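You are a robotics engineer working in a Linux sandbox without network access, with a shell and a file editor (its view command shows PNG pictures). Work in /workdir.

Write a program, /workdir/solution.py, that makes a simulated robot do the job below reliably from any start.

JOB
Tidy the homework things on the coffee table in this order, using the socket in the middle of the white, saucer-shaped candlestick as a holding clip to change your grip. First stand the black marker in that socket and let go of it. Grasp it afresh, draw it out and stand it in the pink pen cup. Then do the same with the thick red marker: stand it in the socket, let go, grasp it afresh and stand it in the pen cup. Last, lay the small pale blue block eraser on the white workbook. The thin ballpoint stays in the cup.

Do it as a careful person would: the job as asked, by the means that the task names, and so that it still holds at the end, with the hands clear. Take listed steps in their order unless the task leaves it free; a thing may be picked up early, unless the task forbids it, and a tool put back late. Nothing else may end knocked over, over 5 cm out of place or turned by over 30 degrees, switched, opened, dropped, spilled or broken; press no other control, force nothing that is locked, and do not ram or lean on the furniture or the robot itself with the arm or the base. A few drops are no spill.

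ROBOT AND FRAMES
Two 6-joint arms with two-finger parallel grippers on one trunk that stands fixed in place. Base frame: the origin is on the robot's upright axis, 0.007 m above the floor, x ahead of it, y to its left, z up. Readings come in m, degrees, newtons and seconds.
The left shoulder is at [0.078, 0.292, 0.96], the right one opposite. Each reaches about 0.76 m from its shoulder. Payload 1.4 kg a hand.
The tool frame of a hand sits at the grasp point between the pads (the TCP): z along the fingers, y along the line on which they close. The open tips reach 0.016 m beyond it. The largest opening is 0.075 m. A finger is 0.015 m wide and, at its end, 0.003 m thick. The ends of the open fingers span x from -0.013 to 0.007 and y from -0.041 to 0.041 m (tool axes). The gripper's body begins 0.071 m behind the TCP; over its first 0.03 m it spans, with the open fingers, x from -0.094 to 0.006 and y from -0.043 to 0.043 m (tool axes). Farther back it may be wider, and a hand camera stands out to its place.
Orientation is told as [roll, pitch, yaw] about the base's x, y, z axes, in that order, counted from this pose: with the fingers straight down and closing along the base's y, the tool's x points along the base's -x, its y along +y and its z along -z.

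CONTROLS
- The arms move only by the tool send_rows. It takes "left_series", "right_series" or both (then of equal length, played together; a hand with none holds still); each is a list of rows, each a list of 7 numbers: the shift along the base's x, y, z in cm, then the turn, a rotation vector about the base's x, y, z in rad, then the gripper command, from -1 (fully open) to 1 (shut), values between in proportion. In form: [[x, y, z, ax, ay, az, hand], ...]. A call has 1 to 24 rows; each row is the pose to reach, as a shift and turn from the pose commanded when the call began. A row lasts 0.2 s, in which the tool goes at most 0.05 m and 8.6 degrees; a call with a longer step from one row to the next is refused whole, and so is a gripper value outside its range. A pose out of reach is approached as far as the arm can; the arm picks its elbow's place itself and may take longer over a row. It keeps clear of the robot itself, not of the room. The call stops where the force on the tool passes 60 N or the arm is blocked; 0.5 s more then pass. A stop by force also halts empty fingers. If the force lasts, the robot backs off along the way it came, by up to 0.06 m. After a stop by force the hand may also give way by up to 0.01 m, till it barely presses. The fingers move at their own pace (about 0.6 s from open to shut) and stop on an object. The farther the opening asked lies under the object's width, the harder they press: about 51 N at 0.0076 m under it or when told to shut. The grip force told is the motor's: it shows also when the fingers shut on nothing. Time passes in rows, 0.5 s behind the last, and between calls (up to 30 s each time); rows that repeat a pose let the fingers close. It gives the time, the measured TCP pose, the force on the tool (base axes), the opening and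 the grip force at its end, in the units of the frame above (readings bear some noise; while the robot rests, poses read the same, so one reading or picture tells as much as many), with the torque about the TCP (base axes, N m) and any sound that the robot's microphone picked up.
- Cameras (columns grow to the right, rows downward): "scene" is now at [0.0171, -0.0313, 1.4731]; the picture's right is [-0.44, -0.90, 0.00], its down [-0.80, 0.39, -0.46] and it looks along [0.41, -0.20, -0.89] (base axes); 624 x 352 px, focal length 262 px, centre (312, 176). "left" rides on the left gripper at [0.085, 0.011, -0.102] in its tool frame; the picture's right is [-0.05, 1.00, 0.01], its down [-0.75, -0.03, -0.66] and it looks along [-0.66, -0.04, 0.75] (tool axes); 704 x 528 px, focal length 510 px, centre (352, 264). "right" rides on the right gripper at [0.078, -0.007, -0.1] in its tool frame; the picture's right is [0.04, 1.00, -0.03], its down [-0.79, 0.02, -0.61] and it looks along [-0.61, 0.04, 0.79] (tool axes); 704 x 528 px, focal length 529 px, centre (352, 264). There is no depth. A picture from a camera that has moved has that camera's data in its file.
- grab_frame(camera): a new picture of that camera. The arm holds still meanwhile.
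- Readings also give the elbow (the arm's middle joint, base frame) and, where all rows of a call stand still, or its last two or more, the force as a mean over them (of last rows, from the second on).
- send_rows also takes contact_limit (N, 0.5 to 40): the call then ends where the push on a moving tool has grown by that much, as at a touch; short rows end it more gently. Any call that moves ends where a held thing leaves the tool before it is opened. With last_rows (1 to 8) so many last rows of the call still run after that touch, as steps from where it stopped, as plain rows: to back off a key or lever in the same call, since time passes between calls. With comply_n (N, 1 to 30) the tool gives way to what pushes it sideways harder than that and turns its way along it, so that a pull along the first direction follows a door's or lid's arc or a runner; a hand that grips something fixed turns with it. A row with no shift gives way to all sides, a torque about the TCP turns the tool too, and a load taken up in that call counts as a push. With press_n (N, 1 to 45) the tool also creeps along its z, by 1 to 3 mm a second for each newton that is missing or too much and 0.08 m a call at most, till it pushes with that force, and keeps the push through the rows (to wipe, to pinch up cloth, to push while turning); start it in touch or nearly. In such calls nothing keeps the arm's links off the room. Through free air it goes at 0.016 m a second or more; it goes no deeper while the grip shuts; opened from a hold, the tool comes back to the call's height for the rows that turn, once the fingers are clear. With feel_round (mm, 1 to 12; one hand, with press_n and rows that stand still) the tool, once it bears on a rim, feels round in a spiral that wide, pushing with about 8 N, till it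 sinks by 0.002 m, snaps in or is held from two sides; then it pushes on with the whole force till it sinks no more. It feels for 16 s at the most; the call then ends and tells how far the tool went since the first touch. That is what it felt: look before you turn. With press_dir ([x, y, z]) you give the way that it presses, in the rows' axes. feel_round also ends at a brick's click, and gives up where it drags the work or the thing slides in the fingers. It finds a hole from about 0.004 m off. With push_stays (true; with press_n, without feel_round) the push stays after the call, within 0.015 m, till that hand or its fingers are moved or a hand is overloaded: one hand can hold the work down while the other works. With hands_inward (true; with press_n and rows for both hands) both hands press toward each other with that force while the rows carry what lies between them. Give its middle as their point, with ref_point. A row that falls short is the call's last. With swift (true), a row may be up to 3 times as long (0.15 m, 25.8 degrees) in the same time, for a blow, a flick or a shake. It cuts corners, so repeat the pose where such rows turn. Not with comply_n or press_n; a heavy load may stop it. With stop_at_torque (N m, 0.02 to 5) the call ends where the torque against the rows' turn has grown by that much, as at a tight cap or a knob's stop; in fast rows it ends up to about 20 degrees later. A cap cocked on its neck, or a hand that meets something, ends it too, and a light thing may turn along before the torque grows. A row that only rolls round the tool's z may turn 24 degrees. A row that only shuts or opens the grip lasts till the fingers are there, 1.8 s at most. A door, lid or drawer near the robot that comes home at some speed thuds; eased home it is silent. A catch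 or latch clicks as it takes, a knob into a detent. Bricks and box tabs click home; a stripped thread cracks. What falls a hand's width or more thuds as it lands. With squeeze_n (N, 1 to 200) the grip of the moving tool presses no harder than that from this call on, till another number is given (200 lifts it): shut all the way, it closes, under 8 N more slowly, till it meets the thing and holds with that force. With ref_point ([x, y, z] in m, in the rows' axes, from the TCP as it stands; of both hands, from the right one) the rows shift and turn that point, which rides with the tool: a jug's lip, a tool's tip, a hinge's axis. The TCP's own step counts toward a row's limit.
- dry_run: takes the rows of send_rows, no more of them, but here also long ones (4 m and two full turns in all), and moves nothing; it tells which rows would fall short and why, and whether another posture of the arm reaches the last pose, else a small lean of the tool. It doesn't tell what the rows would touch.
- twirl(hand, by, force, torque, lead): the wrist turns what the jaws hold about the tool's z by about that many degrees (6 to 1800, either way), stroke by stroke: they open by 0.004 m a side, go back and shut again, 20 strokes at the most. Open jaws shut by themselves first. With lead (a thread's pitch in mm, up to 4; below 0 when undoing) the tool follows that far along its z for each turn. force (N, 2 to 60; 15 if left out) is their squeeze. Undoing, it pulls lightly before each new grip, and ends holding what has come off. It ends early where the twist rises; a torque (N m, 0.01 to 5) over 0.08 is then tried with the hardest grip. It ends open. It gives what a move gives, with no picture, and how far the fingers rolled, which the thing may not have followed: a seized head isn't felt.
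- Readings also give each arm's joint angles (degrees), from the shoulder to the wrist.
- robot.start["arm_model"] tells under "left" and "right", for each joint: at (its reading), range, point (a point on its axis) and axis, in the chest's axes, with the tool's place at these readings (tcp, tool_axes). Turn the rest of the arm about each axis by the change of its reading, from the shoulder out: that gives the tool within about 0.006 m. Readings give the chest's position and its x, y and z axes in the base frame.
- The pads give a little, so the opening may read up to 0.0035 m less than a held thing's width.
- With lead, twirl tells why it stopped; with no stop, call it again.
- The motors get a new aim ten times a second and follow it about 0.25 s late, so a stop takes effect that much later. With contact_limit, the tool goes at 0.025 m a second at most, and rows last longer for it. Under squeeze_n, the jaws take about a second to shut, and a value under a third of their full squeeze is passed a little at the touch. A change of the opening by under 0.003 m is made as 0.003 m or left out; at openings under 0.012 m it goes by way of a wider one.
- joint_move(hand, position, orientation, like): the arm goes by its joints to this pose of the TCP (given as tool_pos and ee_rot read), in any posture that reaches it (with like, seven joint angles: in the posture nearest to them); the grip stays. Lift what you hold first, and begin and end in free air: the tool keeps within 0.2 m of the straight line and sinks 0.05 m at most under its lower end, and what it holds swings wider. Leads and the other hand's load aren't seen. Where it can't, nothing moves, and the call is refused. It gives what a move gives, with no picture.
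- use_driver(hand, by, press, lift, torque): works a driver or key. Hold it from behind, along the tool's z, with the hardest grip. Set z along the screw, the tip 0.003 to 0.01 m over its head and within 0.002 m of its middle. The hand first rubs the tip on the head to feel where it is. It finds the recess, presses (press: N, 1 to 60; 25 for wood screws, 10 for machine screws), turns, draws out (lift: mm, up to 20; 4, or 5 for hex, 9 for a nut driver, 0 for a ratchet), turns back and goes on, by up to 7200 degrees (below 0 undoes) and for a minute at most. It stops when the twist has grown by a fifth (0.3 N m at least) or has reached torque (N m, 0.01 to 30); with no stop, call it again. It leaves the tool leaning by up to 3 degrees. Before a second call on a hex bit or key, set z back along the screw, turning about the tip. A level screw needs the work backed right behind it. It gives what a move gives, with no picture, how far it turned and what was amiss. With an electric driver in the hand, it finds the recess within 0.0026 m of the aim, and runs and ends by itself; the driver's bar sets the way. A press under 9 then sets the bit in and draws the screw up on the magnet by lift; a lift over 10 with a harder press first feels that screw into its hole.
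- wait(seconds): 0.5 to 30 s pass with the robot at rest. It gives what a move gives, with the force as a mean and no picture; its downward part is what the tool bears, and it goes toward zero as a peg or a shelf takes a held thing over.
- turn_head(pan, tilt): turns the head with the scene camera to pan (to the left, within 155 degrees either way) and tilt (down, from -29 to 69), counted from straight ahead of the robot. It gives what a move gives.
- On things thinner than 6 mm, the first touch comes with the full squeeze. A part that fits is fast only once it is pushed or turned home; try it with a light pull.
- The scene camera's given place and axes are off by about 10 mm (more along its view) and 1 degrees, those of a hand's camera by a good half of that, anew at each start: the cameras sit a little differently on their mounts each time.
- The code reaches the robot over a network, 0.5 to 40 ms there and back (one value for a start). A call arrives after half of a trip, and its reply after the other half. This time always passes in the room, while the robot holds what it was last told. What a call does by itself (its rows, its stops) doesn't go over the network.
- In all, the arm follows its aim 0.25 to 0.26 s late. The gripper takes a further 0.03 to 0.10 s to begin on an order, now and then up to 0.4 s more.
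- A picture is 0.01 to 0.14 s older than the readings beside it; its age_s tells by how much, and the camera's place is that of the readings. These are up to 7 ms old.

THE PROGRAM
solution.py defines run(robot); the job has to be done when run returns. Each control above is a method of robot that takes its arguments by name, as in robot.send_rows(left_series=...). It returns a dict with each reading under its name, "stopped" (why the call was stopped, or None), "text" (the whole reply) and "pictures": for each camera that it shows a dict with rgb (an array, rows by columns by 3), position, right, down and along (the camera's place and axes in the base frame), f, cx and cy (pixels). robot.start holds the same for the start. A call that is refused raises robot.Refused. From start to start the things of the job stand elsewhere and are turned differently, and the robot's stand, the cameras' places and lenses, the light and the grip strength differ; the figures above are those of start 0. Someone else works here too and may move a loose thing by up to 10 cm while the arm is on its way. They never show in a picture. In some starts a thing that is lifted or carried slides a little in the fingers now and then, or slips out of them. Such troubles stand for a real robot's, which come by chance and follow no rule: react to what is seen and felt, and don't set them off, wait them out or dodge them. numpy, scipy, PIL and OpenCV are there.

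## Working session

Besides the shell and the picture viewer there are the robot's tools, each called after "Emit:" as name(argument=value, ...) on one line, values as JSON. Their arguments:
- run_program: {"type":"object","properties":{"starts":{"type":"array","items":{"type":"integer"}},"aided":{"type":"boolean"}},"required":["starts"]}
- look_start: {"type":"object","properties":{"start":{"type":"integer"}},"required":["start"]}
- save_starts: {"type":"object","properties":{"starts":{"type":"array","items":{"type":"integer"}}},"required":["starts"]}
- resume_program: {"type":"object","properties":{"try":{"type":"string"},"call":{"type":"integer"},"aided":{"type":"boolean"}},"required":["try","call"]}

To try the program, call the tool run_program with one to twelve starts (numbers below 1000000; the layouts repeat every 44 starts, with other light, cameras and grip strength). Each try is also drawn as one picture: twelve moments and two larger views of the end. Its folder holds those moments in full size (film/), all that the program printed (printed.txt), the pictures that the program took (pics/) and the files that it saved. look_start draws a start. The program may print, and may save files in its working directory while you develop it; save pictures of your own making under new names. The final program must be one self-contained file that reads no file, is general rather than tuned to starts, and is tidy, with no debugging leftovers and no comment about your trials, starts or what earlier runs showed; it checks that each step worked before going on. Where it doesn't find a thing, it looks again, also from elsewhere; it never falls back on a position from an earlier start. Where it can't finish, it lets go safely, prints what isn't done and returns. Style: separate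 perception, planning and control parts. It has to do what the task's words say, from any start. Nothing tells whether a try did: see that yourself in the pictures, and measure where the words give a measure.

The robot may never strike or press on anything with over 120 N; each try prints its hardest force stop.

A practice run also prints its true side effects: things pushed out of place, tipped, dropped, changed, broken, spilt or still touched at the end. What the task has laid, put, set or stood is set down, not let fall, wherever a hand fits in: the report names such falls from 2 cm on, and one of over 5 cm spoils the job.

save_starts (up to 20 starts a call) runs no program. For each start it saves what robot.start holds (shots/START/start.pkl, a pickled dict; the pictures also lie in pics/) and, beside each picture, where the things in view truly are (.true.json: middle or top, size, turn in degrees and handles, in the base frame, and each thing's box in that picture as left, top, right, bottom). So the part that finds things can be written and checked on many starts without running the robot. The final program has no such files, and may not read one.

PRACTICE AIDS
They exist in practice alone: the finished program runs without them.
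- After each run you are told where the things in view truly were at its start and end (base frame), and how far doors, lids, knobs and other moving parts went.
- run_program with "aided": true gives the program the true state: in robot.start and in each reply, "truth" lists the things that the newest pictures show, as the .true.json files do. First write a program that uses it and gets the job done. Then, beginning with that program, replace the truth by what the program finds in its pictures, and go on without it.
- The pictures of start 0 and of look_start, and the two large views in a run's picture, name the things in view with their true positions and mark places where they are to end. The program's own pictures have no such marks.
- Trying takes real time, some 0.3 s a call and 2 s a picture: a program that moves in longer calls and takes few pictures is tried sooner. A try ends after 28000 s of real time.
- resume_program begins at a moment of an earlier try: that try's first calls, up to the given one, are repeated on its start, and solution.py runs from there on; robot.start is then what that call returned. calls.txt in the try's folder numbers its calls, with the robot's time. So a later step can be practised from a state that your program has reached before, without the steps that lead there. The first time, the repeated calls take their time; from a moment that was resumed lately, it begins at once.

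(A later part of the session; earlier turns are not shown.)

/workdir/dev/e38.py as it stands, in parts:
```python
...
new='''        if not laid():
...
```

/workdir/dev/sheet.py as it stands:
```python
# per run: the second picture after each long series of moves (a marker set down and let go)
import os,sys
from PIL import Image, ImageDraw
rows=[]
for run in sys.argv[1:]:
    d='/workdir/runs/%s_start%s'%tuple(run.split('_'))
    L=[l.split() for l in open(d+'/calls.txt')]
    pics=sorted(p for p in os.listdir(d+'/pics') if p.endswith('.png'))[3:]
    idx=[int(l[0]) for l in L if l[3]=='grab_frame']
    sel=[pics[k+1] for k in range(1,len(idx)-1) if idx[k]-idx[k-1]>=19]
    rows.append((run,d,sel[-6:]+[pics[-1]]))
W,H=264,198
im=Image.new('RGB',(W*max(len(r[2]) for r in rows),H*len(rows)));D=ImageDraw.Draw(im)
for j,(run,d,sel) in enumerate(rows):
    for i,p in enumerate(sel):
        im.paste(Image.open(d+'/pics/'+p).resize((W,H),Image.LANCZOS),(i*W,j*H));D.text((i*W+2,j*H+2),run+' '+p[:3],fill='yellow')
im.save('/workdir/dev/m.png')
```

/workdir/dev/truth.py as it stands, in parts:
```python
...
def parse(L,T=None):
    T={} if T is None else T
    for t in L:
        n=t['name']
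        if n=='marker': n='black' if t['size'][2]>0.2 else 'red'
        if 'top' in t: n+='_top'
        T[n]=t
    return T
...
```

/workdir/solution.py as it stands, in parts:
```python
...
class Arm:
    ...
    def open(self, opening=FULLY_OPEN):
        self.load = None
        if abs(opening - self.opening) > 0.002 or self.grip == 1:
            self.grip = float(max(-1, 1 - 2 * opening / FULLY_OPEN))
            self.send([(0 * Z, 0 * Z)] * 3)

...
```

View /workdir/dev/m.png

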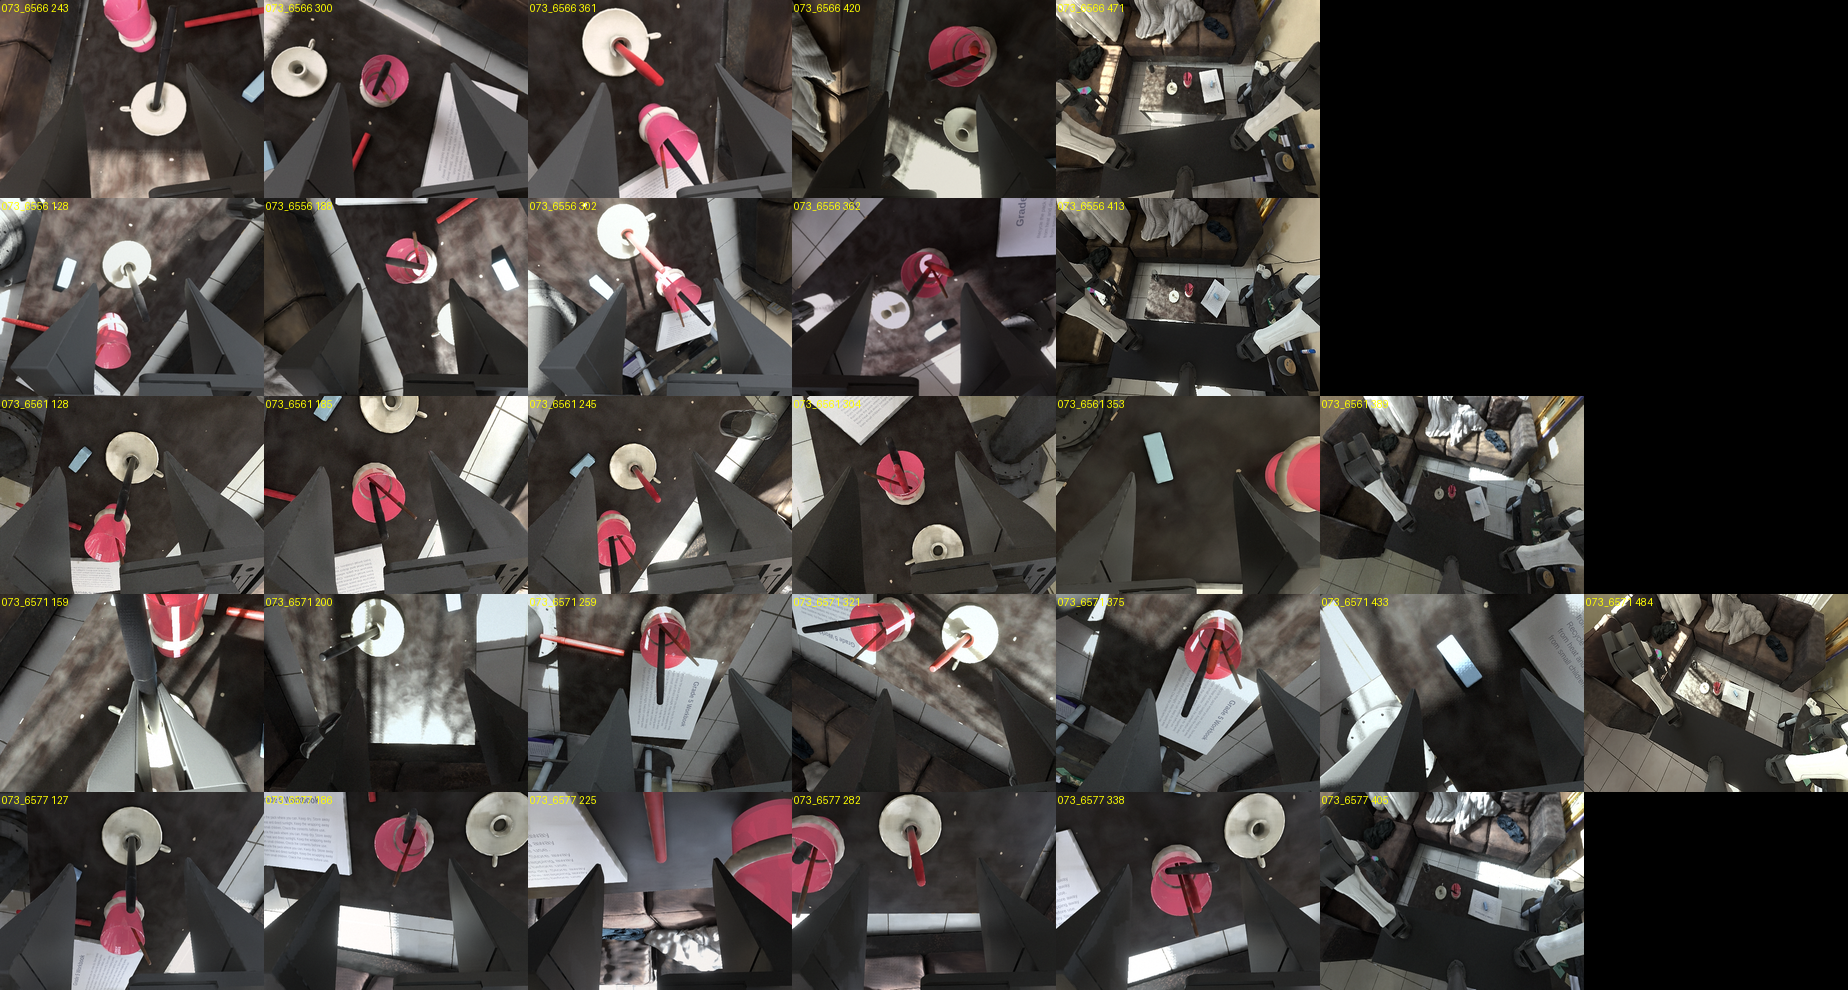

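```bash
cd /workdir; md5sum solution.py; cd dev; python3 sheet.py 073_6582 073_6587 073_6592 073_6598; cp m.png m1.png; python3 - <<'E'
import os
from PIL import Image
d='/workdir/runs/073_start6566/pics/'
ps=[p for p in sorted(os.listdir(d)) if p.endswith('.png') and 414<=int(p[:3])<=426]
print(ps)
im=Image.new('RGB',(704*len(ps[:2]),528))
for i,p in enumerate(ps[:2]): im.paste(Image.open(d+p).point(lambda v:int(255*(v/255)**0.7)),(i*704,0))
im.save('/workdir/dev/m2.png')
E
```

```text
1fab1ab0bc5c82cf2931cdc9382120bc  solution.py
['418_right.png', '420_right.png', '422_right.png', '424_right.png', '426_right.png']
```

View /workdir/dev/m2.png

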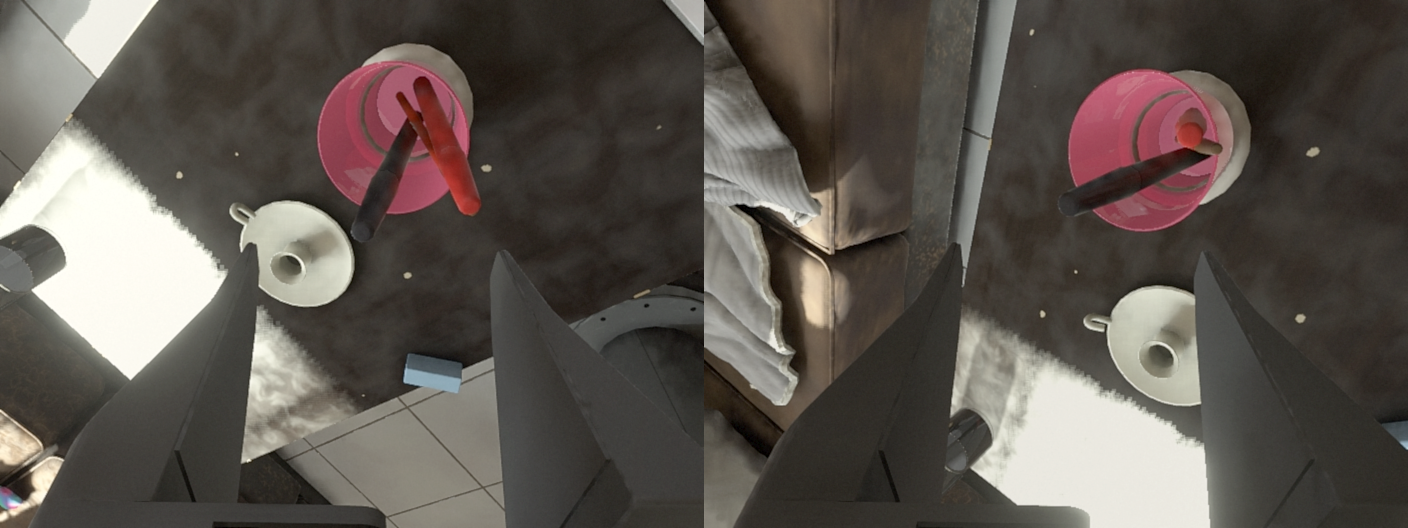

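View /workdir/dev/m1.png

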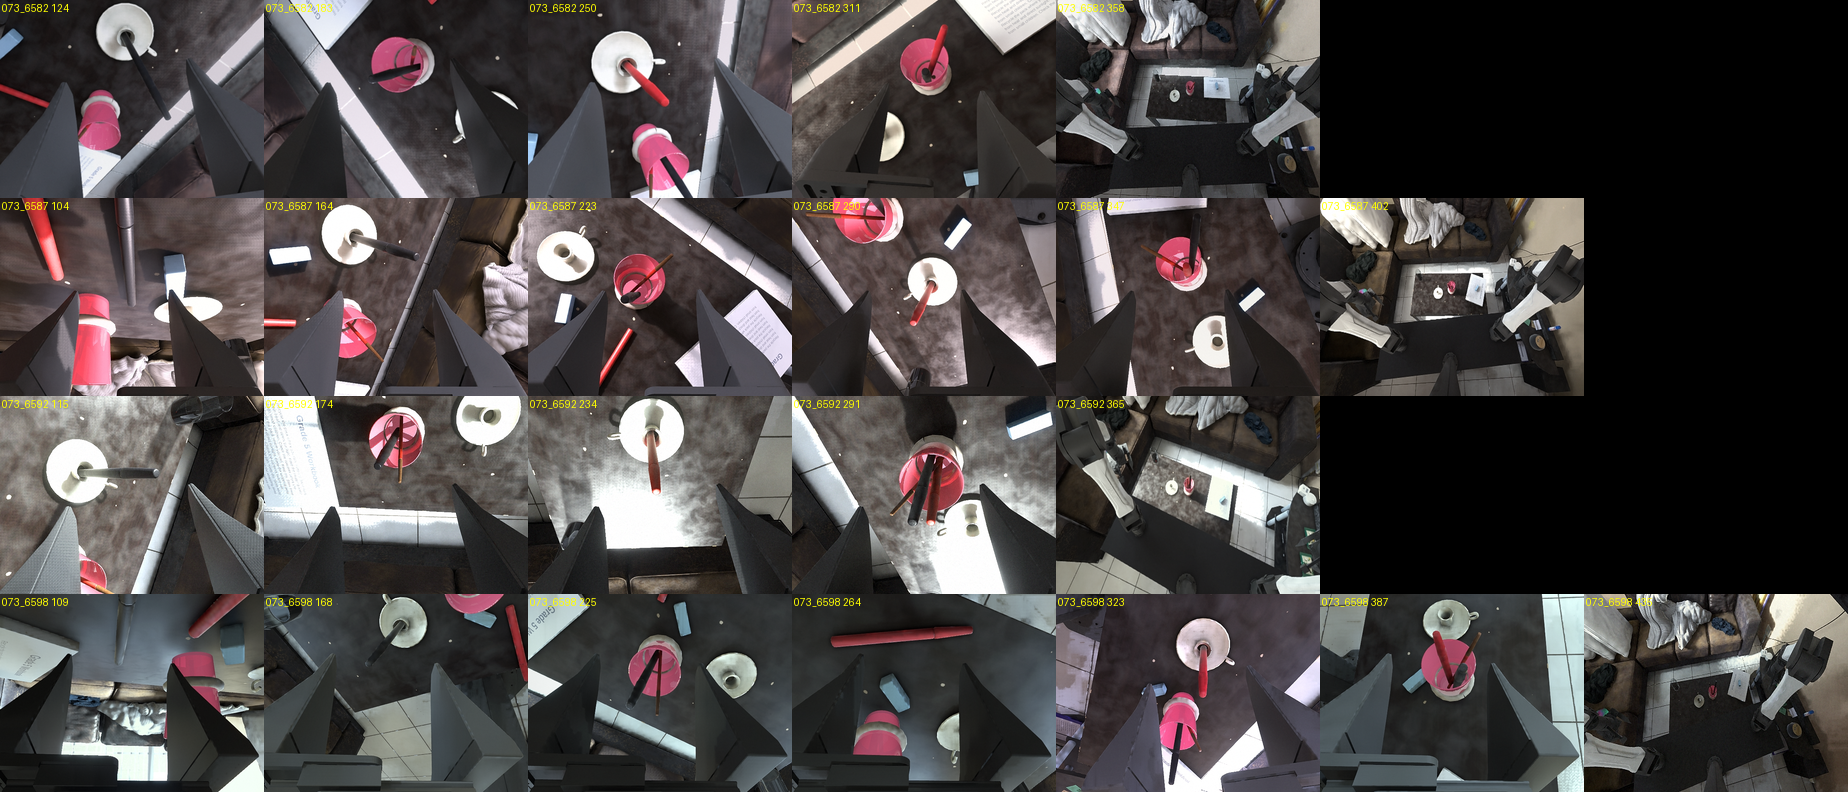

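Emit:
run_program(starts=[6601,6603,6604,6606,6607,6608,6609,6611,6612])

```text
start 6601: the program ran to its end; ended at 812 s after 454 calls; force stops 0; side effects: none; picture: runs/074_start6601/film.png
truly, at the start (base frame, m): marker middle [0.292, -0.146, 0.448], turned -84.0 degrees; white candlestick top [0.416, 0.093, 0.446], turned 16.0 degrees; marker middle [0.277, -0.124, 0.448], turned -84.0 degrees; eraser middle [0.321, 0.049, 0.453], turned -20.0 degrees; workbook middle [0.541, -0.413, 0.448], turned 17.0 degrees; ballpoint pen middle [0.43, -0.046, 0.527], turned -11.0 degrees; pen cup middle [0.427, -0.066, 0.503], turned -11.0 degrees; enamel candlestick middle [0.428, 0.097, 0.458], turned 16.0 degrees; coffee table middle [0.436, -0.039, 0.221], turned -86.0 degrees; glass middle [0.565, 0.357, 0.506], turned -84.0 degrees
truly, at the end (base frame, m): marker middle [0.441, -0.04, 0.55], turned -79.0 degrees; white candlestick top [0.419, 0.091, 0.446], turned 16.0 degrees; pen cup top [0.427, -0.066, 0.445], turned -11.0 degrees; marker middle [0.419, -0.066, 0.537], turned 4.0 degrees; eraser middle [0.544, -0.414, 0.467], turned -94.0 degrees; workbook middle [0.541, -0.413, 0.448], turned 17.0 degrees
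Trying again: the black marker is not seen where it was.

start 6603: the program ran to its end; ended at 519 s after 338 calls; force stops 0; side effects: none; picture: runs/074_start6603/film.png
truly, at the start (base frame, m): marker middle [0.298, -0.235, 0.438], turned -94.0 degrees; white candlestick top [0.48, -0.031, 0.436], turned 114.0 degrees; marker middle [0.287, -0.211, 0.438], turned -94.0 degrees; eraser middle [0.341, -0.133, 0.444], turned -115.0 degrees; workbook middle [0.402, -0.484, 0.438], turned -14.0 degrees; ballpoint pen middle [0.494, -0.168, 0.518], turned -138.0 degrees; pen cup middle [0.48, -0.154, 0.494], turned -137.0 degrees; enamel candlestick middle [0.475, -0.019, 0.448], turned 114.0 degrees; coffee table middle [0.456, -0.155, 0.215], turned -95.0 degrees
truly, at the end (base frame, m): marker middle [0.472, -0.169, 0.543], turned 26.0 degrees; white candlestick top [0.479, -0.033, 0.436], turned 113.0 degrees; marker middle [0.488, -0.151, 0.527], turned 4.0 degrees; eraser middle [0.404, -0.485, 0.458], turned -164.0 degrees; workbook middle [0.402, -0.484, 0.438], turned -14.0 degrees

start 6604: the program ran to its end; ended at 613 s after 352 calls; force stops 0; side effects: none; picture: runs/074_start6604/film.png
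truly, at the start (base frame, m): marker middle [0.386, -0.055, 0.431], turned -87.0 degrees; white candlestick top [0.517, 0.179, 0.429], turned 3.0 degrees; marker middle [0.383, -0.079, 0.431], turned -87.0 degrees; eraser middle [0.348, 0.008, 0.438], turned 151.0 degrees; workbook middle [0.561, -0.257, 0.431], turned 170.0 degrees; ballpoint pen middle [0.564, 0.022, 0.51], turned -88.0 degrees; enamel candlestick middle [0.529, 0.179, 0.441], turned 3.0 degrees; pen cup middle [0.545, 0.02, 0.486], turned -87.0 degrees; coffee table middle [0.532, 0.039, 0.212], turned -89.0 degrees
truly, at the end (base frame, m): marker middle [0.548, 0.034, 0.535], turned -81.0 degrees; white candlestick top [0.52, 0.18, 0.429], turned 3.0 degrees; marker middle [0.554, 0.013, 0.52], turned -31.0 degrees; eraser middle [0.559, -0.258, 0.452], turned 100.0 degrees; workbook middle [0.561, -0.257, 0.431], turned 170.0 degrees

start 6606: the program ran to its end; ended at 662 s after 386 calls; force stops 0; side effects: none; picture: runs/074_start6606/film.png
truly, at the start (base frame, m): marker middle [0.316, -0.034, 0.455], turned -90.0 degrees; white candlestick top [0.472, 0.246, 0.453], turned 0.0 degrees; marker middle [0.311, 0.036, 0.455], turned -90.0 degrees; eraser middle [0.385, 0.084, 0.461], turned -73.0 degrees; workbook middle [0.577, -0.269, 0.455], turned 173.0 degrees; ballpoint pen middle [0.518, 0.095, 0.534], turned -40.0 degrees; pen cup middle [0.506, 0.079, 0.51], turned -39.0 degrees; enamel candlestick middle [0.484, 0.246, 0.465], turned 0.0 degrees; coffee table middle [0.48, 0.106, 0.223], turned -91.0 degrees
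truly, at the end (base frame, m): marker middle [0.516, 0.071, 0.559], turned -171.0 degrees; white candlestick top [0.476, 0.246, 0.453], turned 1.0 degrees; marker middle [0.502, 0.093, 0.544], turned -116.0 degrees; eraser middle [0.581, -0.269, 0.475], turned -117.0 degrees; workbook middle [0.577, -0.269, 0.455], turned 173.0 degrees; round speaker pairing button middle [0.181, -0.813, 0.476], slid to -0.0 (shut 0.0, open 0.002)
truly, parts that move: round speaker pairing button slides from 0 (shut) to 2 (open) mm: -0 at the start, -0 to -0 on the way, -0 at the end
Trying again: the workbook is not seen where it was.

start 6607: the program ran to its end; ended at 863 s after 490 calls; force stops 0; side effects: none; picture: runs/074_start6607/film.png
truly, at the start (base frame, m): marker middle [0.247, -0.076, 0.418], turned -92.0 degrees; white candlestick top [0.393, 0.144, 0.416], turned -2.0 degrees; marker middle [0.243, -0.101, 0.418], turned -92.0 degrees; workbook middle [0.424, -0.359, 0.418], turned -8.0 degrees; ballpoint pen middle [0.425, -0.032, 0.498], turned -83.0 degrees; pen cup middle [0.406, -0.035, 0.474], turned -82.0 degrees; enamel candlestick middle [0.406, 0.144, 0.428], turned -2.0 degrees; coffee table middle [0.397, 0.004, 0.203], turned -93.0 degrees; glass middle [0.567, 0.361, 0.476], turned -92.0 degrees
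truly, at the end (base frame, m): marker middle [0.413, -0.047, 0.522], turned 154.0 degrees; white candlestick top [0.392, 0.143, 0.416], turned -2.0 degrees; pen cup top [0.406, -0.035, 0.415], turned -82.0 degrees; marker middle [0.41, -0.023, 0.507], turned 109.0 degrees; eraser middle [0.423, -0.356, 0.438], turned -159.0 degrees; workbook middle [0.424, -0.359, 0.418], turned -8.0 degrees

start 6608: the program ran to its end; ended at 693 s after 414 calls; force stops 0; side effects: none; picture: runs/074_start6608/film.png
truly, at the start (base frame, m): marker middle [0.413, -0.077, 0.427], turned -89.0 degrees; white candlestick top [0.549, 0.15, 0.424], turned 1.0 degrees; marker middle [0.41, -0.102, 0.427], turned -89.0 degrees; eraser middle [0.426, 0.057, 0.433], turned -45.0 degrees; workbook middle [0.566, -0.33, 0.426], turned 39.0 degrees; ballpoint pen middle [0.597, -0.031, 0.506], turned -89.0 degrees; pen cup middle [0.577, -0.032, 0.482], turned -88.0 degrees; enamel candlestick middle [0.561, 0.151, 0.437], turned 1.0 degrees; coffee table middle [0.559, 0.01, 0.211], turned -91.0 degrees
truly, at the end (base frame, m): marker middle [0.579, -0.047, 0.531], turned 104.0 degrees; white candlestick top [0.547, 0.152, 0.424], turned 1.0 degrees; pen cup top [0.577, -0.032, 0.423], turned -88.0 degrees; marker middle [0.577, -0.019, 0.516], turned 107.0 degrees; eraser middle [0.571, -0.33, 0.447], turned -91.0 degrees; workbook middle [0.57, -0.33, 0.426], turned 39.0 degrees

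start 6609: the program ran to its end; ended at 629 s after 362 calls; force stops 0; side effects: none; picture: runs/074_start6609/film.png
truly, at the start (base frame, m): marker middle [0.342, -0.01, 0.452], turned -84.0 degrees; white candlestick top [0.461, 0.236, 0.449], turned 6.0 degrees; marker middle [0.327, 0.011, 0.452], turned -84.0 degrees; eraser middle [0.333, 0.092, 0.457], turned -158.0 degrees; workbook middle [0.562, -0.246, 0.451], turned 161.0 degrees; ballpoint pen middle [0.519, 0.082, 0.531], turned -84.0 degrees; pen cup middle [0.499, 0.079, 0.507], turned -84.0 degrees; enamel candlestick middle [0.474, 0.237, 0.461], turned 6.0 degrees; coffee table middle [0.485, 0.097, 0.225], turned -85.0 degrees; glass middle [0.61, 0.494, 0.509], turned -84.0 degrees
truly, at the end (base frame, m): marker middle [0.486, 0.106, 0.555], turned 110.0 degrees; white candlestick top [0.461, 0.237, 0.449], turned 6.0 degrees; marker middle [0.493, 0.053, 0.54], turned -7.0 degrees; eraser middle [0.563, -0.247, 0.471], turned 131.0 degrees; workbook middle [0.562, -0.246, 0.451], turned 161.0 degrees

start 6611: the program ran to its end; ended at 514 s after 312 calls; force stops 0; side effects: none; picture: runs/074_start6611/film.png
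truly, at the start (base frame, m): marker middle [0.287, 0.138, 0.457], turned -86.0 degrees; white candlestick top [0.415, 0.381, 0.454], turned 4.0 degrees; marker middle [0.273, 0.16, 0.457], turned -86.0 degrees; eraser middle [0.35, 0.259, 0.463], turned 112.0 degrees; workbook middle [0.47, -0.067, 0.456], turned -172.0 degrees; ballpoint pen middle [0.467, 0.225, 0.536], turned -86.0 degrees; pen cup middle [0.448, 0.223, 0.512], turned -86.0 degrees; enamel candlestick middle [0.428, 0.382, 0.467], turned 4.0 degrees
truly, at the end (base frame, m): marker middle [0.446, 0.234, 0.561], turned 26.0 degrees; white candlestick top [0.415, 0.38, 0.454], turned 5.0 degrees; marker middle [0.447, 0.211, 0.546], turned 9.0 degrees; eraser middle [0.472, -0.071, 0.477], turned 58.0 degrees; workbook middle [0.47, -0.068, 0.456], turned -172.0 degrees; enamel candlestick middle [0.428, 0.381, 0.467], turned 5.0 degrees; glass middle [0.573, 0.637, 0.514], turned -86.0 degrees
Trying again: the black marker is not seen where it was.

start 6612: the program ran to its end; ended at 668 s after 368 calls; force stops 0; side effects: none; picture: runs/074_start6612/film.png
truly, at the start (base frame, m): marker middle [0.332, -0.032, 0.43], turned -84.0 degrees; white candlestick top [0.45, 0.21, 0.428], turned 6.0 degrees; marker middle [0.331, -0.056, 0.43], turned -84.0 degrees; eraser middle [0.27, 0.144, 0.436], turned 57.0 degrees; workbook middle [0.587, -0.269, 0.43], turned -15.0 degrees; ballpoint pen middle [0.455, 0.041, 0.509], turned 72.0 degrees; pen cup middle [0.474, 0.036, 0.485], turned 73.0 degrees; enamel candlestick middle [0.463, 0.211, 0.44], turned 6.0 degrees; coffee table middle [0.473, 0.071, 0.209], turned -85.0 degrees; glass middle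 [0.597, 0.458, 0.488], turned -84.0 degrees
truly, at the end (base frame, m): marker middle [0.476, 0.046, 0.534], turned 175.0 degrees; white candlestick top [0.452, 0.21, 0.428], turned 6.0 degrees; marker middle [0.47, 0.024, 0.519], turned -103.0 degrees; eraser middle [0.591, -0.269, 0.45], turned -85.0 degrees; workbook middle [0.59, -0.268, 0.43], turned -15.0 degrees
```

```bash
cd /workdir; md5sum solution.py; cd dev; python3 sheet.py 074_6601 074_6603 074_6604 074_6606 074_6607 074_6608 074_6609 074_6611 074_6612
```

```text
1fab1ab0bc5c82cf2931cdc9382120bc  solution.py
```

View /workdir/dev/m.png

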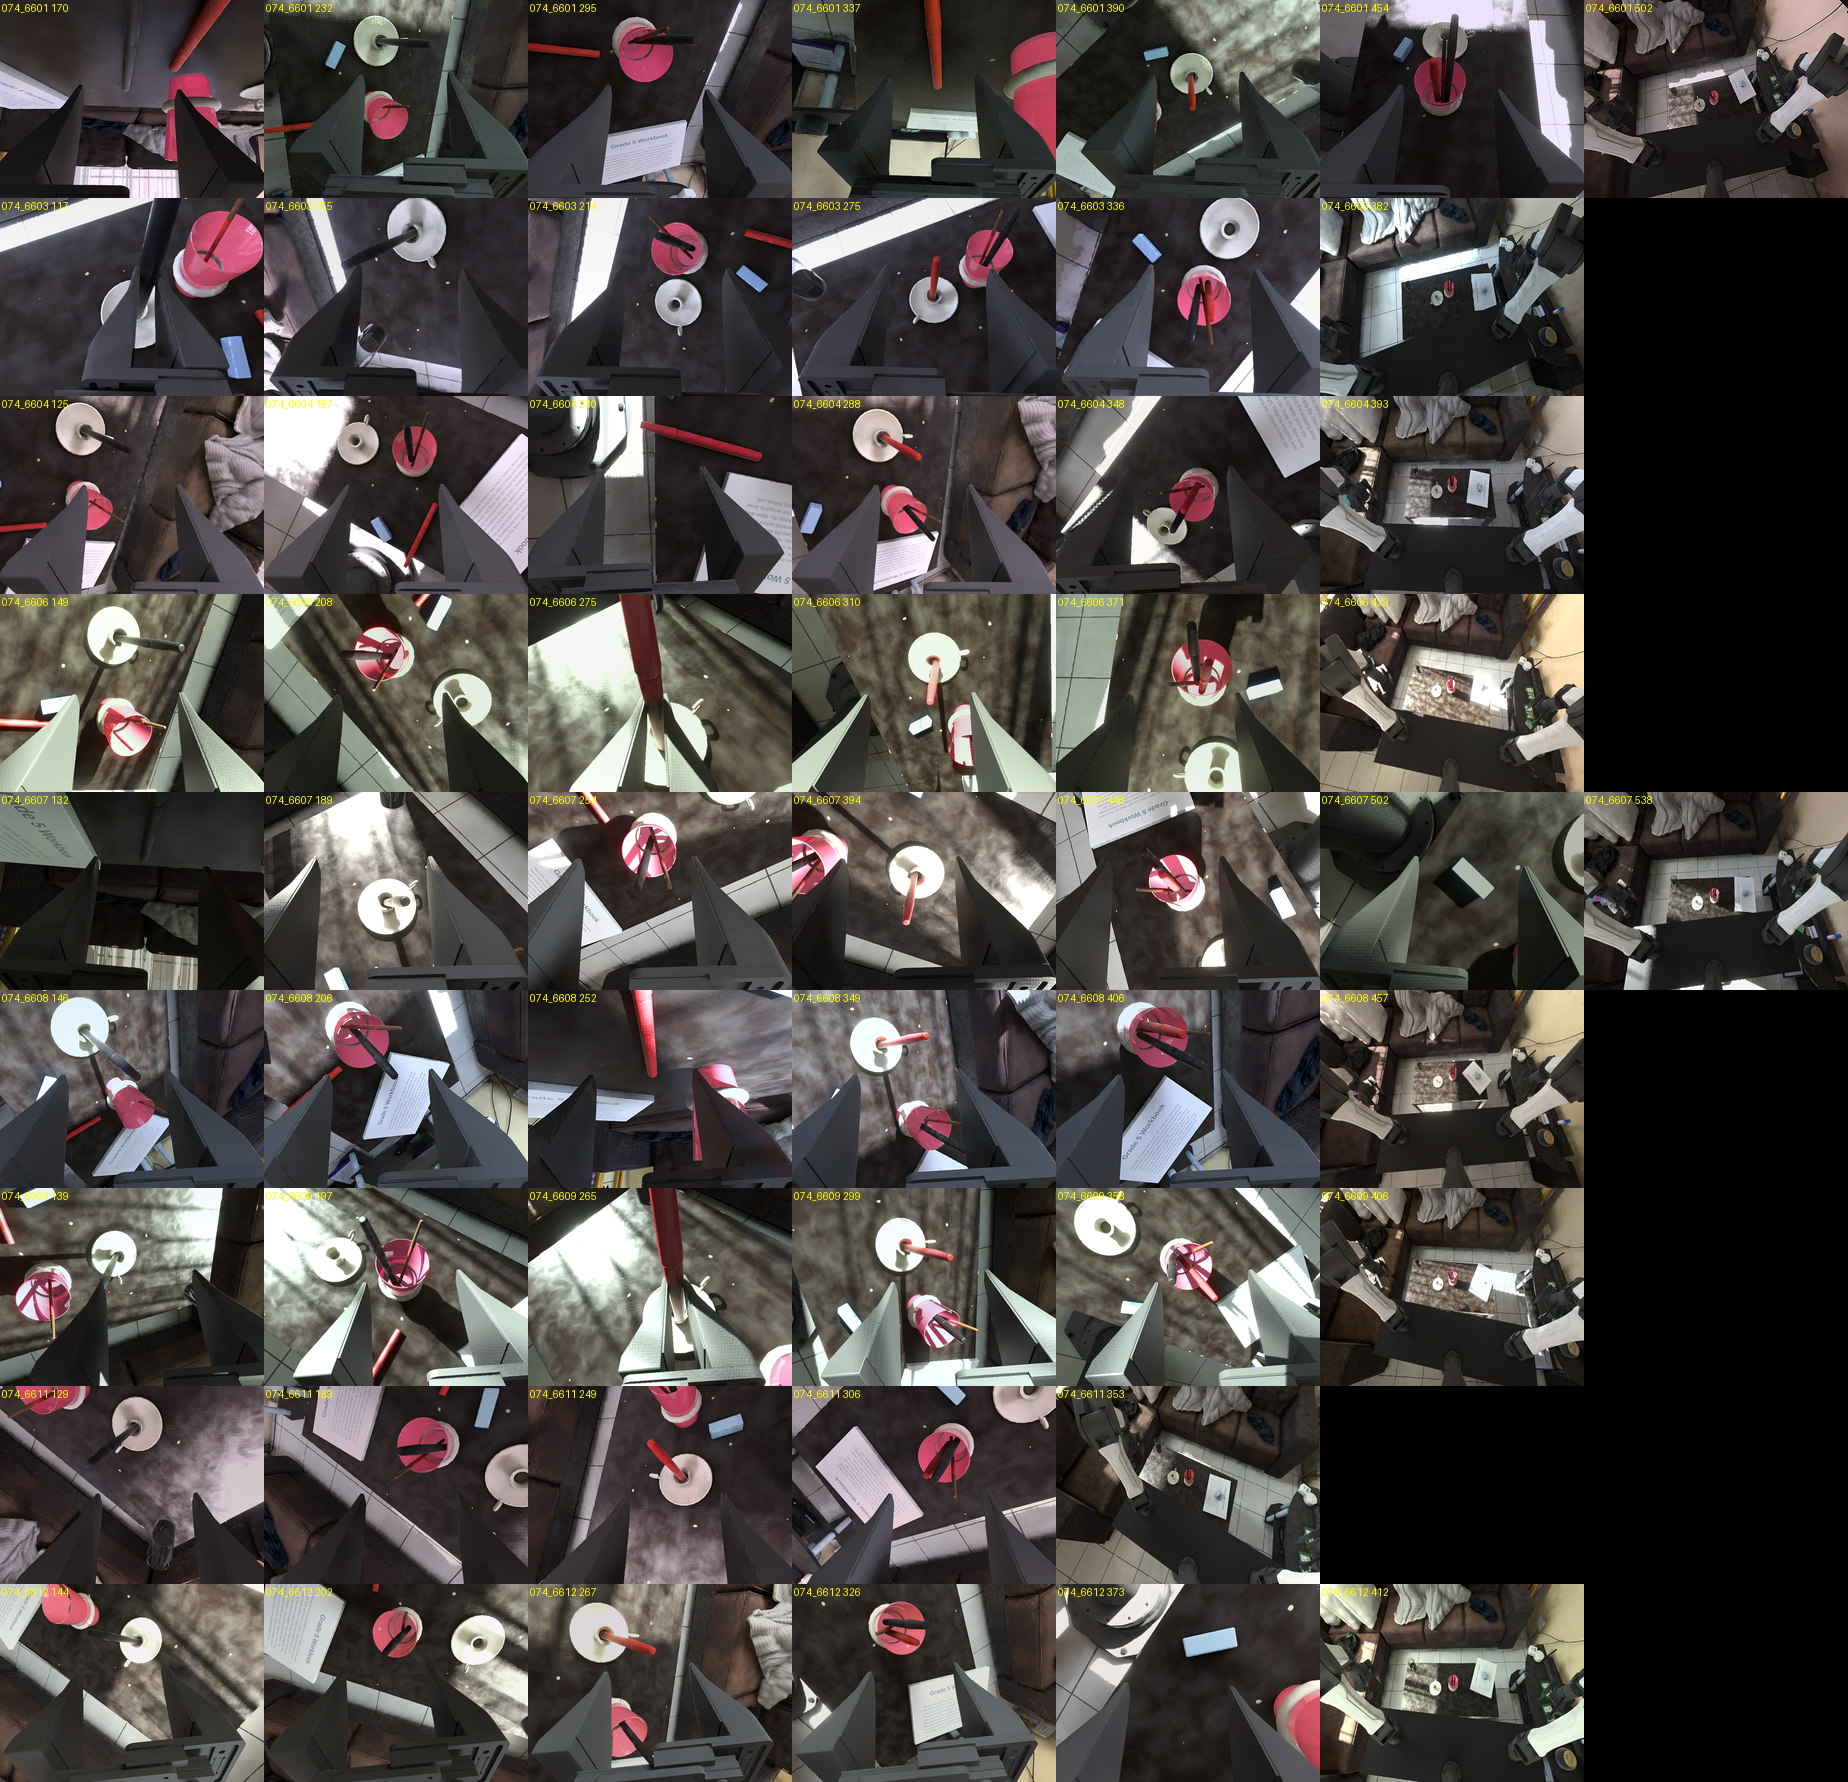

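```bash
cd /workdir; md5sum solution.py dev/final_v16.py; python3 -c "import ast;ast.parse(open('solution.py').read());print('parses')"; grep -nE "^(import|from) " solution.py; echo '-- file access / leftovers:'; grep -nE "[^_.a-z]open\(|pickle|imwrite|imread|np\.(load|save)|truth|TODO|DEBUG" solution.py; echo '-- prints:'; grep -n "print(" solution.py; echo '-- printed in the 27 tries:'; cat runs/07[234]_start*/printed.txt | sort | uniq -c; ls -d runs/07[234]_start* | sed 's/.*start//' | awk '{n++; l[$1%44]=1} END{c=0; for(k in l)c++; print n" tries, "c" layouts"}'
```

```text
1fab1ab0bc5c82cf2931cdc9382120bc  solution.py
1fab1ab0bc5c82cf2931cdc9382120bc  dev/final_v16.py
parses
9:import contextlib
10:import copy
11:import functools
12:import itertools
14:import cv2
15:import numpy as np
16:from scipy import ndimage
17:from scipy.interpolate import RegularGridInterpolator
18:from scipy.spatial import KDTree
19:from scipy.spatial.transform import Rotation
-- file access / leftovers:
1754:    def open(self, opening=FULLY_OPEN):
-- prints:
2032:        print(f'The {pen.name} was let go in the cup and is nowhere else, but is not plainly seen there.')
2313:                print(f'Trying again: {setback}.')
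2324:                print(f'Trying again: {setback}.')
2357:            print('The eraser was laid on the workbook and is nowhere else, but is not plainly seen there.')
2395:            print(f'Not done, as {setback}:', '; '.join(parts) + '.')
2399:            print(f'The hands are not drawn back, as {setback}.')
-- printed in the 27 tries:
      5 Trying again: the black marker is not seen where it was.
      1 Trying again: the candlestick is not seen where it was.
      5 Trying again: the eraser is not seen where it was.
      1 Trying again: the eraser slipped out of the fingers.
      1 Trying again: the pen cup is not seen where it was.
      1 Trying again: the red marker is not seen where it was.
      1 Trying again: the workbook is not seen where it was.
27 tries, 26 layouts
```

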